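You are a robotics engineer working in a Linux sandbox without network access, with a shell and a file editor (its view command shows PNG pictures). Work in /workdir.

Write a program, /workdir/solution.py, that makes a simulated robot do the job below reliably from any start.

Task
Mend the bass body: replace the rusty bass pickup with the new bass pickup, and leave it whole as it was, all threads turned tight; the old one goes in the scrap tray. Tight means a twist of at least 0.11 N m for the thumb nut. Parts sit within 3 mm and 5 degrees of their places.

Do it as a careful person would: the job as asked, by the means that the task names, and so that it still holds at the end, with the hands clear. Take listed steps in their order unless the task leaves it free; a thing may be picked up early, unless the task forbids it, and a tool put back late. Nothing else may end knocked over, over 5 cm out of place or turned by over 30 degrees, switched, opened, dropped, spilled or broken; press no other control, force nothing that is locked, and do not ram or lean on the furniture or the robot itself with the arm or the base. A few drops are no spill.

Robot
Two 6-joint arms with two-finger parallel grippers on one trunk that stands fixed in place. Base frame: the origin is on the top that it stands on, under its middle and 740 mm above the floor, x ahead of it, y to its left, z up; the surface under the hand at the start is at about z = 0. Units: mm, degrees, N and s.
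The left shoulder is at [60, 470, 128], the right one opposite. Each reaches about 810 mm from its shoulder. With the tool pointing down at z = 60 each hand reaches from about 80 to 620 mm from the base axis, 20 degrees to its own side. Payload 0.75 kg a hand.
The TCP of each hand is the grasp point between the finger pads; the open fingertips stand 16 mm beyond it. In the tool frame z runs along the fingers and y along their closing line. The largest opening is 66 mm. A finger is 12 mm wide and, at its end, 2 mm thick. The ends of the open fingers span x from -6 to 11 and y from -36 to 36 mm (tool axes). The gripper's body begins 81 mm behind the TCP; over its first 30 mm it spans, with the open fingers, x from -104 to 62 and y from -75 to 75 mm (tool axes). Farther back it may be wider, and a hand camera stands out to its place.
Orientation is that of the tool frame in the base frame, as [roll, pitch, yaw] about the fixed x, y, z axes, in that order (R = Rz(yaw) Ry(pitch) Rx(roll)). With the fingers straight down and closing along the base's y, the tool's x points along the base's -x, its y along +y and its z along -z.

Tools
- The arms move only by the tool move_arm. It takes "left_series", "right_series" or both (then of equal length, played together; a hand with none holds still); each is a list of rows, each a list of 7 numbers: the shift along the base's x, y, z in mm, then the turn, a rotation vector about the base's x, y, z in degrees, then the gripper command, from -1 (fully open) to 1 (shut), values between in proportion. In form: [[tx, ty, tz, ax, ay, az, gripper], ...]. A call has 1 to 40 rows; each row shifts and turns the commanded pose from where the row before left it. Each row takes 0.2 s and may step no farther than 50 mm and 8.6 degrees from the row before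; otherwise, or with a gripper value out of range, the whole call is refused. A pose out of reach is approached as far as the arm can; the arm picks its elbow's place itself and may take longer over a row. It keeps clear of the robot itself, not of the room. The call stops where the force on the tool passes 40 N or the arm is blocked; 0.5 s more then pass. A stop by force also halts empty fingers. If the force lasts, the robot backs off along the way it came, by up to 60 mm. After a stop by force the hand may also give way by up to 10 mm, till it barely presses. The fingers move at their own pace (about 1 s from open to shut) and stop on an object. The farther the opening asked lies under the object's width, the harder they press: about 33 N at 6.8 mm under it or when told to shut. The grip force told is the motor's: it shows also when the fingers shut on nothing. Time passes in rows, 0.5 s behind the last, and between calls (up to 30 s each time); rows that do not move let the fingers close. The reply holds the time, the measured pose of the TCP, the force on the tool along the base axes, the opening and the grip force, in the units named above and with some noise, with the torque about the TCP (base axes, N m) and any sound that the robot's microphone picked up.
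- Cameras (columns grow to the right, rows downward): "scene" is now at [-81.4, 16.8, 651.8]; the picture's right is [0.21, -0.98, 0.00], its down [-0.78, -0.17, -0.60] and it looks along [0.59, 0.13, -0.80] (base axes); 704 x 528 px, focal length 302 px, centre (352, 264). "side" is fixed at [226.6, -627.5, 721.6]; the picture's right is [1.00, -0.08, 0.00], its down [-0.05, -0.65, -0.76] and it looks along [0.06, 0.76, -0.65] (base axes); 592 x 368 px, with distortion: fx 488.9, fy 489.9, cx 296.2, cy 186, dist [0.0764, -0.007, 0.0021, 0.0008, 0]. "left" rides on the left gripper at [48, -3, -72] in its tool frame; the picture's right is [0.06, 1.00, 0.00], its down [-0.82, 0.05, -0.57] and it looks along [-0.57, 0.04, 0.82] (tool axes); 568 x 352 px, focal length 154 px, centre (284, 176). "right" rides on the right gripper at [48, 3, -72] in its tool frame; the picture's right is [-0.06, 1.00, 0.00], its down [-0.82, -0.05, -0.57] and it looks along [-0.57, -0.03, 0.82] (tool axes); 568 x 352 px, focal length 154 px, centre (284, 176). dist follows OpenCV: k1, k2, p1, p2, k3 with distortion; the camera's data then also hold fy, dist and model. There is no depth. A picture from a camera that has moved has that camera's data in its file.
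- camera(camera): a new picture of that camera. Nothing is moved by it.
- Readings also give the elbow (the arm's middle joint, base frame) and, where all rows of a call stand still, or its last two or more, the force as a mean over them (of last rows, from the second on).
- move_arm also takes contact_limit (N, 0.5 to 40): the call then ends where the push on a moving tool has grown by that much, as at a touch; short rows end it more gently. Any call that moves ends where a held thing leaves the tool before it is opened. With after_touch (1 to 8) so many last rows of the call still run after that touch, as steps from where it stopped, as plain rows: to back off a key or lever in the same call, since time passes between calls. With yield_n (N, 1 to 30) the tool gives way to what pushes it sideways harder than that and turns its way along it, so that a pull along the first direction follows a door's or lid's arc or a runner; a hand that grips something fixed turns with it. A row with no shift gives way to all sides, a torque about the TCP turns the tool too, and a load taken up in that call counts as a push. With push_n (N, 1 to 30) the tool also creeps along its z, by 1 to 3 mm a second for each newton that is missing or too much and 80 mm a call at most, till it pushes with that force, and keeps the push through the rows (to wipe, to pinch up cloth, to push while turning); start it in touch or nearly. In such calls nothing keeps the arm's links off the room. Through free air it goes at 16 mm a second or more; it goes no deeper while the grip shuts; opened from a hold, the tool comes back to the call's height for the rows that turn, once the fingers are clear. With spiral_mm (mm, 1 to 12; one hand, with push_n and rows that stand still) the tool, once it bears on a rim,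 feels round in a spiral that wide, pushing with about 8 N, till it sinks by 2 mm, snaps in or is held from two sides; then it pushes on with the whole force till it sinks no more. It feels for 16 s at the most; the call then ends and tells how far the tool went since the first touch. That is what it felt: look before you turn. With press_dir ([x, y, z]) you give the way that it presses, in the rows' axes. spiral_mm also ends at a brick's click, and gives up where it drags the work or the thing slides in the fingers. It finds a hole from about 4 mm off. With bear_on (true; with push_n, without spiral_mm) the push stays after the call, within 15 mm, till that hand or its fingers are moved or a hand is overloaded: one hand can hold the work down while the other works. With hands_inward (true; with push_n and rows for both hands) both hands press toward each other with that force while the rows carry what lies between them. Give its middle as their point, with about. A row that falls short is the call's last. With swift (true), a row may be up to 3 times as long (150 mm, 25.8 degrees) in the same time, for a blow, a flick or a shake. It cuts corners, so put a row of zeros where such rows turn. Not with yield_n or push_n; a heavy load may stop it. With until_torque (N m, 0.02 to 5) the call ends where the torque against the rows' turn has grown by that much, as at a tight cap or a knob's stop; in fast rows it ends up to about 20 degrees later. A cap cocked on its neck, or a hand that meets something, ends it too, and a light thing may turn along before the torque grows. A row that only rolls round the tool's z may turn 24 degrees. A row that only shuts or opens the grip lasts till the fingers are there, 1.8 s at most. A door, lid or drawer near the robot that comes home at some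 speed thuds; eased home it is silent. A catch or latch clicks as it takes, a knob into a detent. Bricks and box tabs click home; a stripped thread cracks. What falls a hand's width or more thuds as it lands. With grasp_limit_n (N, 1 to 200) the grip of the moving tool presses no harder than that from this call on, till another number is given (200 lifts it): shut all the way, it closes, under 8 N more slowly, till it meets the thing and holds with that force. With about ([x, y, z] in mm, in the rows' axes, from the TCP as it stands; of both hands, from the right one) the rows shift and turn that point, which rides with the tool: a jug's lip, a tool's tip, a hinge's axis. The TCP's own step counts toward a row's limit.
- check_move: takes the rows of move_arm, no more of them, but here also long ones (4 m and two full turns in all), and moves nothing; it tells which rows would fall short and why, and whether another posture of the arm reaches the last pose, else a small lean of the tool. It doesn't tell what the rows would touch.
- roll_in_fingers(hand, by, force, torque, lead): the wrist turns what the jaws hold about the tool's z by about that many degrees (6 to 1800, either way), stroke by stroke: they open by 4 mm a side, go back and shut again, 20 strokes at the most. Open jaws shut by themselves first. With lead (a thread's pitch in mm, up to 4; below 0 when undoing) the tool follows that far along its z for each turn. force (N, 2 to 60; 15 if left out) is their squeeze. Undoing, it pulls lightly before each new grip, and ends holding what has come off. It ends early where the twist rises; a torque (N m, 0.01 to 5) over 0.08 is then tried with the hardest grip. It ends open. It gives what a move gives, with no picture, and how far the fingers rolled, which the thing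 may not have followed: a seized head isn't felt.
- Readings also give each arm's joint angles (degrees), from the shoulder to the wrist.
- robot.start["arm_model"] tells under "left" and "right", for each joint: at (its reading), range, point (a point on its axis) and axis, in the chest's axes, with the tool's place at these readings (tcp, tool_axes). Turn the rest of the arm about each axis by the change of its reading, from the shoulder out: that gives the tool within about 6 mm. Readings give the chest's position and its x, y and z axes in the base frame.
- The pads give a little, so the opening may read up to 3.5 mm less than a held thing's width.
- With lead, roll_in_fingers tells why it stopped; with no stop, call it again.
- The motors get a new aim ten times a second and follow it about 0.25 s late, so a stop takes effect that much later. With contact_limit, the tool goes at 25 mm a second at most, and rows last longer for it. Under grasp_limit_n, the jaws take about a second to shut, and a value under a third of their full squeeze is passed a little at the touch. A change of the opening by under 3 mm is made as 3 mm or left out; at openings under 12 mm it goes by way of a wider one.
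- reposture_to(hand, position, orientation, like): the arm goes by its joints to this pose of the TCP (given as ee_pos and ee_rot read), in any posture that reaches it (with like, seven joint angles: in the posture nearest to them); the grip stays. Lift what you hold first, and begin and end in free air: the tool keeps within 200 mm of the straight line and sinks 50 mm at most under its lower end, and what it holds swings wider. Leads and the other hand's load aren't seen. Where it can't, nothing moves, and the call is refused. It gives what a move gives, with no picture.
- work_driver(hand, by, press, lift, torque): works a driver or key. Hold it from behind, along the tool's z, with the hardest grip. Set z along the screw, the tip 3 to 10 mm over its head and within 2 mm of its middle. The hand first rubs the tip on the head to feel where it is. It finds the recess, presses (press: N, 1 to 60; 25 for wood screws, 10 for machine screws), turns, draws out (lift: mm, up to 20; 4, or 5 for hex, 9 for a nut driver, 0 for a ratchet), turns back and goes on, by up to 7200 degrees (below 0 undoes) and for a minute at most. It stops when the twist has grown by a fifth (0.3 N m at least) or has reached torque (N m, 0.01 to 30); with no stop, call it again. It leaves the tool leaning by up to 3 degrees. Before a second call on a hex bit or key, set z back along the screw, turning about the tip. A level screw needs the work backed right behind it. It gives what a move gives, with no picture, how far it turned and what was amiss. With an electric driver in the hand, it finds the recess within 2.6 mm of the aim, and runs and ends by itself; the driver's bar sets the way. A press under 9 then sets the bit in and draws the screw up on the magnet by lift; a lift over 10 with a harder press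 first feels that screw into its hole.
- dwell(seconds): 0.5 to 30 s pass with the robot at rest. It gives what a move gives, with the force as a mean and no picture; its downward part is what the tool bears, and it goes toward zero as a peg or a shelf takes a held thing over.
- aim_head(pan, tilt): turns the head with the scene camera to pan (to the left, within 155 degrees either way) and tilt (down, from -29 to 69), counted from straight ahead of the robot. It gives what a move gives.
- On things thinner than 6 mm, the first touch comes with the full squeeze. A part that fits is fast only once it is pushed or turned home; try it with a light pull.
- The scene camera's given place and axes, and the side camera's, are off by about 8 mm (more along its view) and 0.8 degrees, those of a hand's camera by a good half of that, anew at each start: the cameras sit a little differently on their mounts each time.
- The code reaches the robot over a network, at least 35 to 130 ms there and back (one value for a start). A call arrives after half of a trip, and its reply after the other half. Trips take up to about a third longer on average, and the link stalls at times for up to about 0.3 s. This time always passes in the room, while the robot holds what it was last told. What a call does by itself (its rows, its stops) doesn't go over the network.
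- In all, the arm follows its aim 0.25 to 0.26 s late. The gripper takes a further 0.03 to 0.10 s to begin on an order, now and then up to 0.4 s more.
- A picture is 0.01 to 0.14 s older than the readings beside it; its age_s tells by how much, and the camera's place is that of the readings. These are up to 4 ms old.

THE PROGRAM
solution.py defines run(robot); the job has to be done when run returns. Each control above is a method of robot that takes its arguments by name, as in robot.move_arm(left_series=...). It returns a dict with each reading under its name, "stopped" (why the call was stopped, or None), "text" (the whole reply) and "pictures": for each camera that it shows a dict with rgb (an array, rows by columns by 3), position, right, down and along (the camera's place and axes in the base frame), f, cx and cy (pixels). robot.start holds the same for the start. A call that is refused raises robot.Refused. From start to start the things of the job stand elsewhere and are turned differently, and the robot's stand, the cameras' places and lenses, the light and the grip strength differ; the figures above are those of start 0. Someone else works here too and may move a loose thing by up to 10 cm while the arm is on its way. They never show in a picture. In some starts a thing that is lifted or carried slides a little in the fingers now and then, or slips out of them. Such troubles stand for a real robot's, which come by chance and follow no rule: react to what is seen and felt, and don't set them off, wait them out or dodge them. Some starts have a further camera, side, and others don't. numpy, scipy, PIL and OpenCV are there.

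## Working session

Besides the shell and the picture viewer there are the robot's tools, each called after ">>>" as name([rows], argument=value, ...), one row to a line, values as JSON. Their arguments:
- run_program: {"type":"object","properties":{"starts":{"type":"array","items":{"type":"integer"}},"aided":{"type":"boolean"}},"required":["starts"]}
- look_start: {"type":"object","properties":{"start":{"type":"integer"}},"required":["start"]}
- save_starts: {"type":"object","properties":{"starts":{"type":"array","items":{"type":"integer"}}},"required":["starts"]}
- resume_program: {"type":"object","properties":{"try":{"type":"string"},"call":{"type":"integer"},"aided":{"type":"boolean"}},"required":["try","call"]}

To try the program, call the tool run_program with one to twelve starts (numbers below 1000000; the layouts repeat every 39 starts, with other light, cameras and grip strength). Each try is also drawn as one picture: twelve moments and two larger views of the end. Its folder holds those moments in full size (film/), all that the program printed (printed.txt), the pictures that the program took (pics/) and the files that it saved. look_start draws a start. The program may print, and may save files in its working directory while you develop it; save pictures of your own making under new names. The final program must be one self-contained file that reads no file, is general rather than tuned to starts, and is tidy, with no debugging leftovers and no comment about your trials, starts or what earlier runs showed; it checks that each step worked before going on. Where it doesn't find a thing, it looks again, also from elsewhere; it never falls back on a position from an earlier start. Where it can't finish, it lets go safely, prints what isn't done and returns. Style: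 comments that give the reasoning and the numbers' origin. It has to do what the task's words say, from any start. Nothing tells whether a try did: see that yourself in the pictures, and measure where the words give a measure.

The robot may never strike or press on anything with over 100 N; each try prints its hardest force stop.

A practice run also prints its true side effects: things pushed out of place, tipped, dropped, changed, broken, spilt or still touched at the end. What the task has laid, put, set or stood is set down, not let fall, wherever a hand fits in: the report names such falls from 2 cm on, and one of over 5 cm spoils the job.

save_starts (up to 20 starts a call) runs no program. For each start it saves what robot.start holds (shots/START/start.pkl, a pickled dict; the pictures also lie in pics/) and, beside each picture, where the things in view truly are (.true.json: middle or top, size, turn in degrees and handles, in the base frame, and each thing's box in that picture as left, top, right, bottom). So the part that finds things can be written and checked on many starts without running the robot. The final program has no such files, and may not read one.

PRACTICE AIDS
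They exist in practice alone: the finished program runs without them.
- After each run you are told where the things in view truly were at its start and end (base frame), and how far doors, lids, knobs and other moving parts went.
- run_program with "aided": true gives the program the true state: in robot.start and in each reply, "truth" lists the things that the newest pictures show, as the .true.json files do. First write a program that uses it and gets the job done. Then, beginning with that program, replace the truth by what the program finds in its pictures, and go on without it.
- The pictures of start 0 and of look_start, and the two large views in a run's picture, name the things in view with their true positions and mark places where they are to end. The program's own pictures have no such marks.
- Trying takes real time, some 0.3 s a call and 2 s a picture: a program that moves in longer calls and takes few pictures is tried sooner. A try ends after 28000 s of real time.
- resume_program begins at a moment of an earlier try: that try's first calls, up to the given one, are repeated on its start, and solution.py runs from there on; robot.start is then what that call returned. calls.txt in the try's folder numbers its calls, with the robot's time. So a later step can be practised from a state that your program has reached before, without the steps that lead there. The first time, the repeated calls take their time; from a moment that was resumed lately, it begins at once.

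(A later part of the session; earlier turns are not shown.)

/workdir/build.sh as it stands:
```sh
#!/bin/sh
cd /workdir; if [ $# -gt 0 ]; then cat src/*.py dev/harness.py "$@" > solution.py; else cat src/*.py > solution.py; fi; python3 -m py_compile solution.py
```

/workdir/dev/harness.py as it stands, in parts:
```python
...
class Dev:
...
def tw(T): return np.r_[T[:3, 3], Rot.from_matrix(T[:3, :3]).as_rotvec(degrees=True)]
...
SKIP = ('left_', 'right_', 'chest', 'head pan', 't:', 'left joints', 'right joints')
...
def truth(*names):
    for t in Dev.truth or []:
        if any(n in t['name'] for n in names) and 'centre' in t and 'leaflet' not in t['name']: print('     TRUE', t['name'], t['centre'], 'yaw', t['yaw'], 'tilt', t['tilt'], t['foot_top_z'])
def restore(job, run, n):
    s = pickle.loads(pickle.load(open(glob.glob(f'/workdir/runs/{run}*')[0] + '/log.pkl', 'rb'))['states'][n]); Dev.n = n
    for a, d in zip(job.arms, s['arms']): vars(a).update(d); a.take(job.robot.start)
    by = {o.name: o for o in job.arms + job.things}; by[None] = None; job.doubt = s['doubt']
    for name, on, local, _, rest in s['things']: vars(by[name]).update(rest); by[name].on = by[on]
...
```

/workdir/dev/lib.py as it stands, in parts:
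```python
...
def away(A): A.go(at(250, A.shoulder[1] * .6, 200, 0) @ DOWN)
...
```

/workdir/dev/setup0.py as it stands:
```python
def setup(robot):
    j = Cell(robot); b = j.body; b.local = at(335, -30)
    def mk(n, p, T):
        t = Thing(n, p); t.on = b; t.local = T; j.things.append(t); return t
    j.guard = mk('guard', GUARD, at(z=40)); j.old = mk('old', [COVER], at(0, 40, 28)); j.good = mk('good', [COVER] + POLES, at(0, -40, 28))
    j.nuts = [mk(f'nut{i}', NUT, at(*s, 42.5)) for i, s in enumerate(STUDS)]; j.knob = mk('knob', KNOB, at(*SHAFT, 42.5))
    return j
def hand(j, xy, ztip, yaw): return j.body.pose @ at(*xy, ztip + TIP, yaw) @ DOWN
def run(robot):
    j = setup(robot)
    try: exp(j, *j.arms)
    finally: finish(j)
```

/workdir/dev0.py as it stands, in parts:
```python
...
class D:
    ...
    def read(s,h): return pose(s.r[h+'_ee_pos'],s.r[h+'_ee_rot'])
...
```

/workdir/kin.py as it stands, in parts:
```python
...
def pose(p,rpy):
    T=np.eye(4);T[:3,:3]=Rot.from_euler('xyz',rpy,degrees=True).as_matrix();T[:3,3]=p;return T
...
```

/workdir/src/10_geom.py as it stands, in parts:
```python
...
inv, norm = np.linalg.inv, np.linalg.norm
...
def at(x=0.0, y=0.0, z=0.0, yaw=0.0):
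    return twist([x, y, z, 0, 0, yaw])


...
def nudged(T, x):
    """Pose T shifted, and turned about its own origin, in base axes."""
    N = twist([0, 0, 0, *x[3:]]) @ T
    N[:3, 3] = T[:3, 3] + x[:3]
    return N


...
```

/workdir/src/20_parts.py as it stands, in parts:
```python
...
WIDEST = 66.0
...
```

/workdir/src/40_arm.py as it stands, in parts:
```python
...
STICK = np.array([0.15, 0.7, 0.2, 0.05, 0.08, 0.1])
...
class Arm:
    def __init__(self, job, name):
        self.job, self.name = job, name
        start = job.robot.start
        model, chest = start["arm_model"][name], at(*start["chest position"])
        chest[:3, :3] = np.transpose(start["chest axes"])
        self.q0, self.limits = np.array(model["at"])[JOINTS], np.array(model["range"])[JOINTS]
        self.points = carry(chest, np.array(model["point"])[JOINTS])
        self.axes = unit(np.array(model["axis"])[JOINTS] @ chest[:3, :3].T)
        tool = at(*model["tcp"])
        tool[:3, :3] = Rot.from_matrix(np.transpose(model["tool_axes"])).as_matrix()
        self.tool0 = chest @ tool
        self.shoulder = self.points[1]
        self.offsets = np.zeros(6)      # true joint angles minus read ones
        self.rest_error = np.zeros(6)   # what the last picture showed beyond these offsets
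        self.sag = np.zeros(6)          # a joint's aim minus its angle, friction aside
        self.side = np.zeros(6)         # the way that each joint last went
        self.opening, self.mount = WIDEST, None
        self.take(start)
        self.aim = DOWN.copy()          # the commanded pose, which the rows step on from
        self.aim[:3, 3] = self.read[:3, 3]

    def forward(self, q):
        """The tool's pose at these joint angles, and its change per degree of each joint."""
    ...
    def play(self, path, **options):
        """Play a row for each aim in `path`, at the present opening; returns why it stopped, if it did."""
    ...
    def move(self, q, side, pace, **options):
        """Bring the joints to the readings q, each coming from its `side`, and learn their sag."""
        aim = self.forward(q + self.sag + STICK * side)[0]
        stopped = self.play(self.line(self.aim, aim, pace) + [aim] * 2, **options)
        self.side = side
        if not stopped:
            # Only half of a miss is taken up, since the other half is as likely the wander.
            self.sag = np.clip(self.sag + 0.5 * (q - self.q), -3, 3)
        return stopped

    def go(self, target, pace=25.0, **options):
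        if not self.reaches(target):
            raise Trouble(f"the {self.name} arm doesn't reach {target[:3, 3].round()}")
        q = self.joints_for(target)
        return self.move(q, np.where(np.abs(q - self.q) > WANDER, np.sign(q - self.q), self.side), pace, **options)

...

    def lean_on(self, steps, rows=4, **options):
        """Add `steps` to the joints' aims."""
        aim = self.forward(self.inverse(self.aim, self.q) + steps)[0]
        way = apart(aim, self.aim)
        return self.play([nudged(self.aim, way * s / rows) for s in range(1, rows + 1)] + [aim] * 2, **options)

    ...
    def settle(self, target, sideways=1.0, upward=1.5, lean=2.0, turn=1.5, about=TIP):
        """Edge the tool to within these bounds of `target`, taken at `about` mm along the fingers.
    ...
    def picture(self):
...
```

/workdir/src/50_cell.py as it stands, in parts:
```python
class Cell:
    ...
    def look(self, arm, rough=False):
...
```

>>> resume_program(try="014_start0", call=307, aided=true)

```text
start 0: the program ran to its end; ended at 669 s after 137 calls; force stops 0; side effects: bass guard is still touched; bass pickup old is still touched; picture: runs/015_start0/film.png
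truly, at the start (base frame, mm): bass pickguard middle [326.0, -40.0, 49.0], turned -90.0 degrees; bass pickup middle [335.0, -70.0, 42.0], turned -90.0 degrees; bass pickup middle [438.0, 366.0, 14.0], turned -31.0 degrees; thumb nut middle [403.0, 51.0, 48.0], turned -90.0 degrees; thumb nut middle [263.0, -107.0, 48.0], turned -90.0 degrees; volume knob middle [253.0, 43.0, 53.0], turned -90.0 degrees; rusty bass pickup middle [335.0, 10.0, 42.0], turned -90.0 degrees; scrap tray top [145.0, 277.0, 4.0], turned 159.0 degrees; bass body middle [336.0, -22.0, 27.0], turned -90.0 degrees; scrap tray middle [145.0, 277.0, 12.0], turned 159.0 degrees; bushing nut middle [275.0, -275.0, 20.0], turned -90.0 degrees; bushing nut middle [225.0, -275.0, 20.0], turned -90.0 degrees; string retainer middle [321.0, -275.0, 14.0], turned -180.0 degrees; parts board middle [295.0, -305.0, 10.0], turned -90.0 degrees; string nut middle [365.0, -305.0, 18.0], turned 0.0 degrees; bushing nut middle [275.0, -330.0, 20.0], turned -90.0 degrees
truly, at the end (base frame, mm): bass pickguard middle [88.0, -178.0, 9.0], turned -90.0 degrees; bass pickup middle [334.0, -72.0, 42.0], turned -90.0 degrees; bass pickup middle [438.0, 366.0, 14.0], turned -31.0 degrees; thumb nut middle [404.0, 104.0, 46.0], turned 151.0 degrees; thumb nut middle [333.0, -164.0, 34.0], turned 178.0 degrees; volume knob middle [272.0, 106.0, 50.0], turned -89.0 degrees; rusty bass pickup middle [332.0, 7.0, 65.0], turned -90.0 degrees; scrap tray top [145.0, 277.0, 4.0], turned 159.0 degrees; bass body middle [334.0, -24.0, 27.0], turned -90.0 degrees; bushing nut middle [225.0, -275.0, 20.0], turned -90.0 degrees; parts board middle [295.0, -305.0, 10.0], turned -90.0 degrees; string nut middle [365.0,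 -305.0, 18.0], turned 0.0 degrees; bass body leaflet middle [617.0, -46.0, 139.0], turned -85.0 degrees; scrap tray middle [145.0, 277.0, 12.0], turned 159.0 degrees; machine head middle [222.0, -578.0, 27.0], turned -180.0 degrees
.0]
     TRUE bass body [334.0, -24.0, 27.0] yaw -90.0 tilt 0 [0.0, 55.0]
375   look [ 0.  -0.2 -0.2] 170/214
(0, -1) 8 True hover [ 0.2 -1.  43.1 -0.4 -0.2 -0.2] dip [ 0.3 -1.  40. ] [-3.4  4.5 -0.3] dip [ 0.6 -2.  40.1] [-1.3  0.8  5.6]
384   look [0.1 0.2 0. ] 141/191
     TRUE rusty bass pickup [334.0, 6.0, 54.0] yaw -91.0 tilt 0 [40.0, 67.0]
     TRUE bass body [334.0, -24.0, 27.0] yaw -90.0 tilt 0 [0.0, 55.0]
387   look [-0.3  0.   0.1] 158/206
(2, 0) 11 True hover [ 2.2  0.2 42.6  0.  -0.1 -0.1] dip [ 1.3  0.7 40.7] [-2.3  3.3 -1.4] dip [ 0.1  0.8 36.4] [-3.4  4.1 -0.8]
399   look [ 0.2 -0.  -0.1] 130/181
     TRUE rusty bass pickup [334.0, 8.0, 50.0] yaw -90.0 tilt 1 [35.0, 64.0]
     TRUE bass body [334.0, -24.0, 27.0] yaw -90.0 tilt 0 [0.0, 55.0]
402   look [-0.1 -0.   0. ] 149/198
(0, 2) 7 True hover [ 0.1  1.6 43.7  0.  -0.1 -0. ] dip [-1.   3.7 39.7] [-2.1  3.6  0.6] dip [-0.9  3.6 39.7] [-1.2  2.4  4.9]
410   look [0.2 0.1 0.1] 140/186
     TRUE rusty bass pickup [333.0, 11.0, 53.0] yaw -90.0 tilt 1 [39.0, 67.0]
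     TRUE bass body [334.0, -24.0, 27.0] yaw -90.0 tilt 0 [0.0, 55.0]
413   look [-0.2 -0.1 -0. ] 157/203
(-2, 0) 6 True hover [-2.4 -0.1 43.  -0.2  0.  -0.1] dip [-2.4  0.1 41.9] [ 0.2 -0.1 -0.3] dip [-2.3  1.  40.6] [-1.   2.9  3.6]
420   look [-0.1 -0.1 -0.2] 147/191
     TRUE rusty bass pickup [331.0, 8.0, 54.0] yaw -90.0 tilt 1 [40.0, 68.0]
     TRUE bass body [334.0, -24.0, 27.0] yaw -90.0 tilt 0 [0.0, 55.0]
423   look [-0.  -0.2  0.3] 162/210
(0, -2) 4 True hover [ 0.2 -1.7 43.1 -0.1 -0.1  0. ] dip [-0.3 -2.1 40.5] [-3.1  5.2 -0.5] dip [ 0.3 -3.  40.3] [ 1.9 -2.  10.8]
428   look [ 0.   0.3 -0.1] 141/192
     TRUE rusty bass pickup [334.0, 5.0, 54.0] yaw -90.0 tilt 1 [40.0, 67.0]
     TRUE bass body [334.0, -24.0, 27.0] yaw -90.0 tilt 0 [0.0, 55.0]
431   look [ 0.  -0.1 -0. ] 154/206
(3, 0) 4 True hover [ 2.9 -0.2 43.1  0.1 -0.  -0. ] dip [ 3.1 -1.4 41.6] [-1.3  3.2 -0.6] dip [ 2.9 -1.3 40.2] [-4.4  3.9  1.4]
436   look [ 0.1 -0.  -0. ] 141/195
     TRUE rusty bass pickup [336.0, 6.0, 54.0] yaw -90.0 tilt 1 [40.0, 68.0]
     TRUE bass body [334.0, -24.0, 27.0] yaw -90.0 tilt 0 [0.0, 55.0]
439   look [-0.   0.1 -0.1] 156/204
(0, -3) 3 True hover [-0.1 -3.3 42.3 -0.2 -0.2  0.2] dip [-0.3 -3.1 40.2] [ 1.6 -0.6  3.9] dip [-1.3 -1.9 39.9] [-3.4  4.2  1.9]
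443   look [0.  0.  0.3] 141/191
     TRUE rusty bass pickup [332.0, 6.0, 54.0] yaw -90.0 tilt 1 [40.0, 68.0]
     TRUE bass body [334.0, -24.0, 27.0] yaw -90.0 tilt 0 [0.0, 55.0]
```

```bash
cd /workdir && grep -v look runs/015*/printed.txt | sed -E 's/ +/ /g' | cut -c1-200 | head -16
```

```text
(0, 0) 13 True hover [ 0.2 -0.1 43.9 -0.4 -0.3 0.1] dip [-0.6 -0.4 40.9] [-1.1 0.7 -1. ] dip [-0.1 0.4 37.2] [-2. 3.2 -0.5]
 TRUE rusty bass pickup [333.0, 8.0, 50.0] yaw -90.0 tilt 1 [36.0, 64.0]
 TRUE bass body [334.0, -24.0, 27.0] yaw -90.0 tilt 0 [0.0, 55.0]
(0, 0) 7 True hover [ 0.4 -0.2 42.9 0. 0. -0.1] dip [-0.5 1.7 39.5] [-1.3 1.1 -0.7] dip [-0.4 1.5 38.7] [-0.5 0.1 0.8]
 TRUE rusty bass pickup [333.0, 9.0, 53.0] yaw -90.0 tilt 1 [38.0, 67.0]
 TRUE bass body [334.0, -24.0, 27.0] yaw -90.0 tilt 0 [0.0, 55.0]
(1, 0) 9 True hover [ 0.7 -0.1 43.6 0.2 -0.1 -0.2] dip [-0.7 2. 39.6] [-1.9 3.6 -1.1] dip [-0.6 1.8 39.3] [-1.3 2. 5. ]
 TRUE rusty bass pickup [333.0, 9.0, 53.0] yaw -90.0 tilt 1 [39.0, 67.0]
 TRUE bass body [334.0, -24.0, 27.0] yaw -90.0 tilt 0 [0.0, 55.0]
(0, 1) 3 True hover [-0.4 0.9 43.4 -0.2 -0.1 -0.2] dip [-0.6 1.7 39.9] [ 2. -2.8 6. ] dip [-0.5 2.5 39.7] [-2.3 3.4 3.5]
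 TRUE rusty bass pickup [333.0, 10.0, 53.0] yaw -90.0 tilt 1 [40.0, 67.0]
 TRUE bass body [334.0, -24.0, 27.0] yaw -90.0 tilt 0 [0.0, 55.0]
(-1, 0) 14 False hover [-1.7 -0. 42.9 -0.5 -0.4 -0.1] dip [-1.1 0.5 42. ] [-2.7 4.5 -1.7] dip [-0.6 -0.2 40.7] [-1.3 2. -1.5]
 TRUE rusty bass pickup [333.0, 8.0, 54.0] yaw -90.0 tilt 0 [40.0, 68.0]
 TRUE bass body [334.0, -24.0, 27.0] yaw -90.0 tilt 0 [0.0, 55.0]
(0, -1) 8 True hover [ 0.2 -1. 43.1 -0.4 -0.2 -0.2] dip [ 0.3 -1. 40. ] [-3.4 4.5 -0.3] dip [ 0.6 -2. 40.1] [-1.3 0.8 5.6]
```

```bash
cd /workdir
python3 - <<'E'
s=open('src/40_arm.py').read()
s=s.replace('''    def lean_on(self''','''    def push(self, force, rows=8, **options):
        """Let the robot press down with this force. It moves the aim, which is reckoned anew."""
        stopped = self.play([self.aim] * rows, push_n=force, press_dir=[0, 0, -1], **options)
        self.side = np.sign(np.linalg.solve(self.slopes, [0, 0, -1, 0, 0, 0]).round(2))
        self.aim = self.aim.copy()
        self.aim[:3, 3] = self.forward(self.q + self.sag + STICK * self.side)[0][:3, 3] - [0, 0, 0.6 * force]
        return stopped

    def lean_on(self''')
open('src/40_arm.py','w').write(s)
E
cat > dev/e10.py <<'E'
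def exp(j, L, R):
    restore(j, '014', 307); Dev.quiet = True
    t = j.old; t.local = inv(L.pose) @ j.body.pose @ at(-2.6, 41.3, 62, .7)
    T = lambda x, y, z: j.body.pose @ at(x, 40 + y, z) @ inv(t.local)
    where = lambda: tw(inv(j.body.pose) @ t.pose) - [0, 40, 0, 0, 0, 0]
    for x, y in ((0, 0), (0, 0), (1, 0), (0, 1), (-1, 0), (0, -1), (2, 0), (0, 2), (-2, 0), (0, -2), (2, 2), (-2, -2)):
        L.go(T(x, y, 46), 5); j.look(L); n = Dev.n; ok = L.settle(T(x, y, 43), 1, 1.5, 1.0, .6, 30); a = where(); t0 = j.reply['t']
        L.push(6, spiral_mm=3); print((x, y), Dev.n - n, 'hover', a[[0,1,2,5]], '->', where(), L.force, f"{j.reply['t'] - t0:.0f}s", ' | '.join(l for l in j.reply['text'].split('\n') if not l.startswith(SKIP))); j.look(L)
        L.go(nudged(L.pose, [0, 0, max(8, 50 - t.pose[2, 3]), 0, 0, 0]), 4)
    truth('rusty', 'body')
E
./build.sh dev/setup0.py dev/lib.py dev/e10.py
```

```text
(no output)
```

>>> resume_program(try="014_start0", call=307, aided=true)

```text
start 0: the program ran to its end; ended at 770 s after 137 calls; force stops 0; side effects: bass guard is still touched; bass pickup old is still touched; picture: runs/016_start0/film.png
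truly, at the start (base frame, mm): bass pickguard middle [326.0, -40.0, 49.0], turned -90.0 degrees; bass pickup middle [335.0, -70.0, 42.0], turned -90.0 degrees; bass pickup middle [438.0, 366.0, 14.0], turned -31.0 degrees; thumb nut middle [403.0, 51.0, 48.0], turned -90.0 degrees; thumb nut middle [263.0, -107.0, 48.0], turned -90.0 degrees; volume knob middle [253.0, 43.0, 53.0], turned -90.0 degrees; rusty bass pickup middle [335.0, 10.0, 42.0], turned -90.0 degrees; scrap tray top [145.0, 277.0, 4.0], turned 159.0 degrees; bass body middle [336.0, -22.0, 27.0], turned -90.0 degrees; scrap tray middle [145.0, 277.0, 12.0], turned 159.0 degrees; bushing nut middle [275.0, -275.0, 20.0], turned -90.0 degrees; bushing nut middle [225.0, -275.0, 20.0], turned -90.0 degrees; string retainer middle [321.0, -275.0, 14.0], turned -180.0 degrees; parts board middle [295.0, -305.0, 10.0], turned -90.0 degrees; string nut middle [365.0, -305.0, 18.0], turned 0.0 degrees; bushing nut middle [275.0, -330.0, 20.0], turned -90.0 degrees
truly, at the end (base frame, mm): bass pickguard middle [88.0, -177.0, 9.0], turned -90.0 degrees; bass pickup middle [334.0, -71.0, 42.0], turned -90.0 degrees; bass pickup middle [438.0, 366.0, 14.0], turned -31.0 degrees; thumb nut middle [405.0, 105.0, 46.0], turned 151.0 degrees; thumb nut middle [333.0, -162.0, 34.0], turned 177.0 degrees; volume knob middle [273.0, 107.0, 50.0], turned -89.0 degrees; rusty bass pickup middle [335.0, 7.0, 73.0], turned -89.0 degrees; scrap tray top [145.0, 277.0, 4.0], turned 159.0 degrees; bass body middle [335.0, -23.0, 27.0], turned -90.0 degrees; bushing nut middle [225.0, -275.0, 20.0], turned -90.0 degrees; parts board middle [295.0, -305.0, 10.0], turned -90.0 degrees; string nut middle [365.0,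 -305.0, 18.0], turned 0.0 degrees; bass body leaflet middle [617.0, -46.0, 139.0], turned -85.0 degrees; scrap tray middle [145.0, 277.0, 12.0], turned 159.0 degrees; machine head middle [222.0, -578.0, 27.0], turned -180.0 degrees
] 98/148
350   look [ 0.1 -0.1 -0.1] 160/207
(0, -1) 13 hover [ 1.4 -3.1 47.9  0. ] -> [ 0.9 -0.2 26.8 -0.   0.6  0.4] [ 2.1 -1.2  6.4] 14s the left tool went since the first touch: [-1.0, 4.4, -12.1] | stopped in row 8 (left hand): it sank and bears again, or is held from two sides; the commanded pose is now the measured one
364   look [-0.2  0.2  0. ] 100/150
367   look [-0.1 -0.6  0.3] 167/212
(2, 0) 13 hover [ 2.8 -1.3 47.6 -0. ] -> [-0.2  0.1 27.1 -1.1 -1.4  0.3] [ 2.3 -4.4  6.6] 9s the left tool went since the first touch: [-4.2, 2.5, -12.3] | stopped in row 8 (left hand): it sank and bears again, or is held from two sides; the commanded pose is now the measured one
381   look [ 0.4  1.1 -0.6] 102/156
384   look [-0.3 -0.9  0.4] 166/214
(0, 2) 11 hover [ 0.1  1.7 43.  -0.2] -> [ 0.4 -0.2 26.5 -0.7 -0.4 -0.2] [ 1.8 -3.3  6.9] 5s the left tool went since the first touch: [-1.1, 0.6, -11.6] | stopped in row 8 (left hand): it sank and bears again, or is held from two sides; the commanded pose is now the measured one
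396   look [-0.   0.9 -0.3] 104/154
399   look [-0.1 -1.   0.4] 170/217
(-2, 0) 13 hover [-0.9 -1.4 46.4 -0. ] -> [-0.4  0.4 27.2 -1.7 -0.9  0.4] [ 1.6 -2.4  4.2] 8s the left tool went since the first touch: [-0.7, 4.3, -11.6] | stopped in row 8 (left hand): it sank and bears again, or is held from two sides; the commanded pose is now the measured one
413   look [ 0.4  0.9 -0.6] 110/160
416   look [-0.3 -1.   0.5] 179/219
(0, -2) 13 hover [ 0.6 -4.8 51.3  0.5] -> [ 1.5 -9.5 38.1 -1.2 -0.3 -0.1] [-0.9  2.5  9. ] 18s the left tool went since the first touch: [0.7, -3.3, -0.5]
430   look [0.2 0.3 0.1] 140/185
433   look [-0.3 -0.2 -0.3] 149/197
(2, 2) 3 hover [ 1.5  2.1 41.7 -0.1] -> [ 2.5 -0.4 31.6  0.  -2.3 -0. ] [ 1.7 -2.5  6.3] 6s the left tool went since the first touch: [-1.1, -0.4, -6.1] | stopped in row 8 (left hand): it sank and bears again, or is held from two sides; the commanded pose is now the measured one
437   look [ 0.3  0.7 -0.1] 116/168
440   look [-0.3 -1.   0.3] 171/217
(-2, -2) 2 hover [-2.7 -1.6 43.8 -0.1] -> [ 0.1 -0.6 25.7 -0.4  0.8  0.5] [-1.7  1.6 -0.6] 14s the left tool went since the first touch: [1.4, 0.0, -4.5] | stopped in row 8 (left hand): it sank and bears again, or is held from two sides; the commanded pose is now the measured one
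443   look [ 0.  -0.1 -0. ] 110/147
     TRUE rusty bass pickup [334.0, 9.0, 42.0] yaw -90.0 tilt 0 [28.0, 55.0]
     TRUE bass body [335.0, -23.0, 27.0] yaw -90.0 tilt 0 [0.0, 55.0]
```

```bash
cd /workdir && grep -v look runs/016*/printed.txt | sed -E 's/ +/ /g' | cut -c1-260 | head -6
```

```text
(0, 0) 2 hover [ 1. -0.1 43.7 0.3] -> [ 0.8 -0.3 28.2 -1. -0.5 0.5] [ 1.5 -2.9 7.1] 8s the left tool went since the first touch: [-0.8, 0.7, -11.6] | stopped in row 8 (left hand): it sank and bears again, or is held from two sides; the commanded pose is now th
(0, 0) 7 hover [ 0.7 -0.7 44. 0.1] -> [ 0.7 0.8 27.8 -1.5 0.4 0.6] [ 0.9 -7.2 7.2] 19s the left tool went since the first touch: [0.3, 1.2, -0.3]
(1, 0) 4 hover [ 1. 0.1 44.5 -0.1] -> [ 0.6 -0.6 27.6 -0.8 0.1 0.2] [ 0.8 -2.1 7. ] 3s the left tool went since the first touch: [0.3, 0.0, -9.9] | stopped in row 8 (left hand): it sank and bears again, or is held from two sides; the commanded pose is now the 
(0, 1) 3 hover [-0. 0.5 44.1 -0.4] -> [ 1.4 -0.9 27.1 -0.5 0. 0.1] [-8.8 9.8 13. ] 19s the left tool went since the first touch: [1.8, -1.1, -0.2]
(-1, 0) 5 hover [-0.7 0.7 43.2 0.5] -> [ 0.8 -0.3 27.2 0. 0.2 0.3] [ 0.5 -1.2 5.4] 5s the left tool went since the first touch: [0.4, 1.9, -12.0] | stopped in row 8 (left hand): it sank and bears again, or is held from two sides; the commanded pose is now the 
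(0, -1) 13 hover [ 1.4 -3.1 47.9 0. ] -> [ 0.9 -0.2 26.8 -0. 0.6 0.4] [ 2.1 -1.2 6.4] 14s the left tool went since the first touch: [-1.0, 4.4, -12.1] | stopped in row 8 (left hand): it sank and bears again, or is held from two sides; the commanded pose is now
```

```bash
cd /workdir
python3 - <<'E'
s=open('src/40_arm.py').read()
a=s.index('    def push(self');b=s.index('    def lean_on(self')
s=s[:a]+'''    def push(self, force, rows=3, **options):
        """Let the robot press down with this force. It moves the aim by an unknown way."""
        self.adrift = True
        stopped = self.play([self.aim] * rows, push_n=force, press_dir=[0, 0, -1], **options)
        self.side = np.sign(np.linalg.solve(self.slopes, [0, 0, -1, 0, 0, 0]).round(2))
        if not stopped:
            self.aim = nudged(self.reckoned_aim(), [0, 0, -0.6 * force, 0, 0, 0])
        return stopped

    def reckoned_aim(self):
        """Where the aim must lie, if nothing touches the tool."""
        aim = self.aim.copy()
        aim[:3, 3] = self.forward(self.q + self.sag + STICK * self.side)[0][:3, 3]
        return aim

'''+s[b:]
s=s.replace('''        if not stopped:
            # Only half''','''        if self.adrift and not stopped:
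            self.aim, self.adrift = self.reckoned_aim(), False
        elif not stopped:
            # Only half''')
s=s.replace("self.opening, self.mount = WIDEST, None","self.opening, self.mount, self.adrift = WIDEST, None, False")
open('src/40_arm.py','w').write(s)
E
cat >> dev/lib.py <<'E'
def note(j): return ' | '.join(l for l in j.reply['text'].split('\n') if not l.startswith(SKIP)).replace('; the commanded pose is now the measured one', '').replace('the left tool went since the first touch', '').replace('the right tool went since the first touch', '')[:110]
E
cat > dev/e11.py <<'E'
def exp(j, L, R):
    restore(j, '013', 269); Dev.quiet = True
    t = j.guard
    T = lambda x, y, z, a=0: j.body.pose @ at(x, y, z, a) @ inv(t.local)
    where = lambda: tw(inv(j.body.pose) @ t.pose)
    R.go(T(0, 0, 68), 4)
    L.opening = 66
    for xy, z, yaw in (((-90, 130), 110, -45), ((-120, 60), 90, 0), ((-40, 150), 80, -90)):
        L.go(hand(j, xy, z, yaw)); j.look(L); truth('guard')
    away(L)
    for x, y, a in ((0, 0, 0), (0, 0, 0), (1, 0, 0), (0, 1, 0), (0, 0, 1), (2, 0, 0), (0, 2, 0), (-2, 0, 0), (0, -2, 0), (0, 0, -2)):
        R.go(T(x, y, 63, a), 5); n = Dev.n; ok = R.settle(T(x, y, 60, a), 1, 1.5, .8, .5); a0 = where(); t0 = j.reply['t']
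        R.push(3); print((x, y, a), Dev.n - n, 'hover', a0, '->', where(), R.force, f"{j.reply['t'] - t0:.0f}s", note(j))
        for k in range(2):
            if where()[2] > 42: R.push(5, spiral_mm=3); print('     spiral', where(), R.force, f"{j.reply['t'] - t0:.0f}s", note(j))
        j.picture('right'); truth('guard')
        R.go(nudged(R.pose, [0, 0, max(8, 64 - t.pose[2, 3]), 0, 0, 0]), 4)
    truth('pickup', 'body')
E
./build.sh dev/setup0.py dev/lib.py dev/e11.py
```

```text
(no output)
```

>>> resume_program(try="013_start0", call=269, aided=true)

```text
start 0: the program ran to its end; ended at 728 s after 113 calls; force stops 0; side effects: bass guard is still touched; picture: runs/017_start0/film.png
truly, at the start (base frame, mm): bass pickguard middle [326.0, -40.0, 49.0], turned -90.0 degrees; bass pickup middle [335.0, -70.0, 42.0], turned -90.0 degrees; bass pickup middle [438.0, 366.0, 14.0], turned -31.0 degrees; thumb nut middle [403.0, 51.0, 48.0], turned -90.0 degrees; thumb nut middle [263.0, -107.0, 48.0], turned -90.0 degrees; volume knob middle [253.0, 43.0, 53.0], turned -90.0 degrees; rusty bass pickup middle [335.0, 10.0, 42.0], turned -90.0 degrees; scrap tray top [145.0, 277.0, 4.0], turned 159.0 degrees; bass body middle [336.0, -22.0, 27.0], turned -90.0 degrees; scrap tray middle [145.0, 277.0, 12.0], turned 159.0 degrees; bushing nut middle [275.0, -275.0, 20.0], turned -90.0 degrees; bushing nut middle [225.0, -275.0, 20.0], turned -90.0 degrees; string retainer middle [321.0, -275.0, 14.0], turned -180.0 degrees; parts board middle [295.0, -305.0, 10.0], turned -90.0 degrees; string nut middle [365.0, -305.0, 18.0], turned 0.0 degrees; bushing nut middle [275.0, -330.0, 20.0], turned -90.0 degrees
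truly, at the end (base frame, mm): bass pickguard middle [318.0, -34.0, 69.0], turned -88.0 degrees; bass pickup middle [338.0, -68.0, 42.0], turned -88.0 degrees; bass pickup middle [438.0, 366.0, 14.0], turned -31.0 degrees; thumb nut middle [405.0, 109.0, 46.0], turned 152.0 degrees; thumb nut middle [338.0, -160.0, 34.0], turned 178.0 degrees; volume knob middle [273.0, 108.0, 50.0], turned -88.0 degrees; rusty bass pickup middle [335.0, 12.0, 42.0], turned -89.0 degrees; scrap tray top [145.0, 277.0, 4.0], turned 159.0 degrees; bass body middle [337.0, -21.0, 27.0], turned -89.0 degrees; bass body leaflet middle [617.0, -46.0, 139.0], turned -85.0 degrees; scrap tray middle [145.0, 277.0, 12.0], turned 159.0 degrees; string retainer middle [321.0, -275.0, 14.0], turned -180.0 degrees; bushing nut middle [275.0, -275.0, 20.0], turned -90.0 degrees; string nut middle [365.0, -305.0, 18.0], turned 0.0 degrees; parts board middle [295.0, -305.0, 10.0], turned -90.0 degrees; bushing nut middle [225.0, -275.0, 20.0], turned -90.0 degrees
1. ] -> [ 2.8  1.9 58.7  0.1 -0.3  0.9] [1.4 2.2 1. ] 1s 
     spiral [ 2.1  2.3 39.   0.6  0.1  1.5] [-1.5 -3.4  1.6] 20s : [-0.6, 0.9, -0.2]
     TRUE bass pickguard [327.0, -39.0, 49.0] yaw -89.0 tilt 0 [40.0, 58.0]
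(2, 0, 0) 3 hover [ 2.   0.4 61.1 -0.2  0.2  0.3] -> [ 2.5  1.2 55.8  0.1 -0.   0.1] [ 3.2  3.3 -0.4] 1s 
     spiral [ 3.   2.3 46.7  1.3  1.6  0.2] [3.8 4.  7.1] 4s : [0.3, 0.4, -8.5] | stopped in row 3 (right hand): it sank and bears again, or is held from two sides
     spiral [ 2.5  3.2 37.4  2.9 -1.3  0.8] [-0.2 -1.6 -0.9] 9s : [-1.0, 0.9, -6.0] | stopped in row 3 (right hand): it sank and bears again, or is held from two sides
     TRUE bass pickguard [327.0, -39.0, 49.0] yaw -89.0 tilt 0 [40.0, 58.0]
(0, 2, 0) 6 hover [ 0.6  2.6 60.4 -0.4  0.2  0.1] -> [ 0.   2.6 54.7 -0.4  0.2  0.1] [3.  2.9 0.7] 1s 
     spiral [ 2.1  2.6 40.6  0.9  1.8  1.4] [1.5 1.4 1.4] 6s : [1.5, 0.6, -13.4] | stopped in row 3 (right hand): it sank and bears again, or is held from two sides
     TRUE bass pickguard [327.0, -39.0, 49.0] yaw -89.0 tilt 0 [40.0, 59.0]
(-2, 0, 0) 6 hover [-1.7  0.5 59.   0.1 -0.1  0.1] -> [-0.8  0.6 53.9  0.3 -0.1 -0.1] [3.4 4.7 4.2] 1s 
     spiral [ 4.5 -4.3 53.3  0.4 -0.   0.1] [-3.6 -4.2  1.2] 18s : [5.4, -4.6, -0.6]
     spiral [-0.9  2.5 52.7  0.6 -0.5 -1. ] [-0.6 -0.5  6.4] 33s : [-6.2, 4.7, -0.1]
     TRUE bass pickguard [323.0, -39.0, 64.0] yaw -91.0 tilt 0 [55.0, 73.0]
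(0, -2, 0) 4 hover [ 0.1 -1.8 59.2  0.1 -0.1  0.1] -> [-0.5 -1.5 53.7  0.2 -0.1  0.1] [3.  3.5 2.6] 1s 
     spiral [-0.9  1.  53.1  0.4 -0.   0.2] [-3.9 -5.8  3.7] 18s : [-0.5, 2.2, -0.4]
     spiral [ 2.6  4.4 38.5  0.3  0.4  1.5] [2.3 3.6 5. ] 26s : [3.6, 5.1, -15.0] | stopped in row 3 (right hand): it sank and bears again, or is held from two sides
     TRUE bass pickguard [327.0, -37.0, 49.0] yaw -89.0 tilt 0 [40.0, 58.0]
(0, 0, -2) 7 hover [-0.7 -0.6 60.9 -0.4  0.6 -2. ] -> [-0.4 -0.3 56.7 -0.4  0.5 -2. ] [3.1 3.1 0.4] 1s 
     spiral [-1.2  4.6 53.   0.5  0.1 -1.7] [-3.4 -0.7  8.6] 19s : [-1.9, 4.0, -0.1]
     spiral [-0.3  3.6 52.8  0.2 -0.1  0.3] [-4.2 -7.9  6.5] 36s : [0.9, 1.4, -0.2]
     TRUE bass pickguard [324.0, -37.0, 64.0] yaw -90.0 tilt 1 [54.0, 74.0]
     TRUE bass pickup [338.0, -68.0, 42.0] yaw -88.0 tilt 1 [28.0, 55.0]
     TRUE bass pickup [438.0, 366.0, 14.0] yaw -31.0 tilt 0 [0.0, 27.0]
     TRUE rusty bass pickup [335.0, 12.0, 42.0] yaw -89.0 tilt 0 [28.0, 55.0]
     TRUE bass body [337.0, -21.0, 27.0] yaw -89.0 tilt 0 [0.0, 55.0]
```

```bash
cd /workdir && grep -v look runs/017*/printed.txt | sed -E 's/ +/ /g' | cut -c1-200 | head -14
```

```text
 TRUE bass pickguard [325.0, -41.0, 78.0] yaw -90.0 tilt 0 [69.0, 87.0]
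 TRUE bass pickguard [326.0, -41.0, 79.0] yaw -90.0 tilt 0 [70.0, 88.0]
 TRUE bass pickguard [326.0, -41.0, 80.0] yaw -90.0 tilt 0 [70.0, 90.0]
(0, 0, 0) 7 hover [-0.1 -0.6 58.9 0.1 -0.2 0.4] -> [ 0.1 -1. 52.6 0.1 -0.2 0.4] [ 3.6 3.9 -0.1] 1s 
 spiral [-1. -0.5 39.3 1.3 -0.2 0.7] [ 0.1 -2. 9.9] 20s : [-1.6, 0.2, -0.2]
 TRUE bass pickguard [323.0, -42.0, 49.0] yaw -90.0 tilt 0 [40.0, 58.0]
(0, 0, 0) 6 hover [ 0.9 0. 61.1 -0. -0.2 -0.1] -> [ 2. 1.4 56.6 0.5 -0.5 0. ] [2.7 3. 1.8] 1s 
 spiral [ 0.8 1.9 38.7 0.2 -0.8 0.1] [1.9 2.2 1.9] 5s : [-1.5, 0.6, -15.4] | stopped in row 3 (right hand): it sank and bears again, or is held from two sides
 TRUE bass pickguard [325.0, -40.0, 49.0] yaw -89.0 tilt 0 [40.0, 58.0]
(1, 0, 0) 4 hover [ 1.3 0.2 60.4 0.3 -0.3 0. ] -> [ 0.2 -0.1 54.3 0.3 -0.1 -0.2] [3.5 4.3 1.5] 1s 
 spiral [ 3.3 2.7 39. 2. -0.4 1.7] [3. 8. 6.5] 20s : [3.2, 4.3, -0.3]
 TRUE bass pickguard [328.0, -39.0, 49.0] yaw -88.0 tilt 0 [40.0, 58.0]
(0, 1, 0) 9 hover [ 1. 1.7 58.9 0.5 -0.4 -0.3] -> [ 1.5 2.4 55.5 0.9 -0.4 -0.3] [3.3 3.5 0.2] 1s 
 spiral [ 3.2 2.3 38.9 0.9 -0.4 1.4] [-0.3 -1.4 0.6] 6s : [1.7, 1.8, -14.7] | stopped in row 3 (right hand): it sank and bears again, or is held from two sides
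```

```bash
cd /workdir
grep -n "rose\|bottom\|pop\|HELD" -A1 runs/013_start0/printed.txt | grep -v '^--' | cut -c1-110 | sed -n '1,4p;15,22p;31,40p'
```

```text
21:21 L shift  [-81.5  73.3  52.1] [-0.  -0.1 -0.2] F[-1.  1. -2.] M0.0 g19.9 heard: pop
22-22 L go  [-81.6  73.1  69.9] [-0.  -0.1 -0. ] F[ 0. -3. -2.] M-0.03 g19.9 
36:bottom 39.65108434558816
37-34 L jaws  [-60.3 138.4  45.2] [-0.1  0.1  0.3] F[-1.  1.  1.] M0.01 g31.9 
132:rose 0.9699137718050395
133-121 L jaws  [69.9 78.7 53.9] [ -0.7   0.7 109.2] F[-2.  1. -2.] M0.0 g31.7 
145:rose 5.168041977064689
146-133 L go  [68.1 78.  67.8] [ -0.5   0.4 109.5] F[-1.  0. -2.] M0.0 g16.8 
158:bottom 42.62769877843343
159-142 L jaws  [ 72.6 135.5  44.4] [ -0.4   0.1 -53.1] F[0. 1. 1.] M-0.01 g31.7 
177:rose 0.49967284758650976
178-157 R jaws  [-71.1 -77.3  46.7] [  -0.1    0.2 -136.6] F[-0. -2. -1.] M-0.02 g32.4 
249:rose 1.1332994700150323
250-224 R jaws  [-71.3 -76.5  51.4] [  -0.2   -0.  -136.8] F[-0.  0. -1.] M0.0 g31.7 
264:rose 3.1553267645226413
265-238 R go  [-72.3 -75.9  64.4] [  -0.2   -0.  -136.5] F[-0. -0. -3.] M-0.02 g16.6 
277:bottom 29.477121778248524
278-247 R jaws  [  -2.7 -133.    33.3] [-0.5 -0.7 61.9] F[-0. -2.  0.] M0.02 g31.7 
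301:GUARD HELD
302-267 R go  [66.5 -3.9 52.6] [-0.4 -0.7 89.6] F[-1. -1. -3.] M-0.01 g11.3 
```

```bash
cd /workdir && ls && cat build.sh && wc -l src/* dev/*
```

```text
__pycache__
armfit.py
ba.pkl
ba.py
ba2.py
ba3.py
ba4.py
build.sh
dev
dev0.py
fing.py
fing2.pkl
fing2.py
kin.py
lead.py
m.py
p.sh
pics
poses.pkl
pv.py
runs
shots
solution.py
src
start0
v
vis0.py
#!/bin/sh
cd /workdir; if [ $# -gt 0 ]; then cat src/*.py dev/harness.py "$@" > solution.py; else cat src/*.py > solution.py; fi; python3 -m py_compile solution.py
  143 src/10_geom.py
   85 src/20_parts.py
  136 src/30_vision.py
  222 src/40_arm.py
   50 src/50_cell.py
   12 dev/e1.py
   10 dev/e10.py
   18 dev/e11.py
   11 dev/e2.py
   17 dev/e3.py
   31 dev/e4.py
   18 dev/e5.py
   11 dev/e6.py
   38 dev/e7.py
   49 dev/e8.py
   11 dev/e9.py
   53 dev/harness.py
   41 dev/lib.py
  136 dev/old_arm.txt
   12 dev/setup0.py
 1104 total
```

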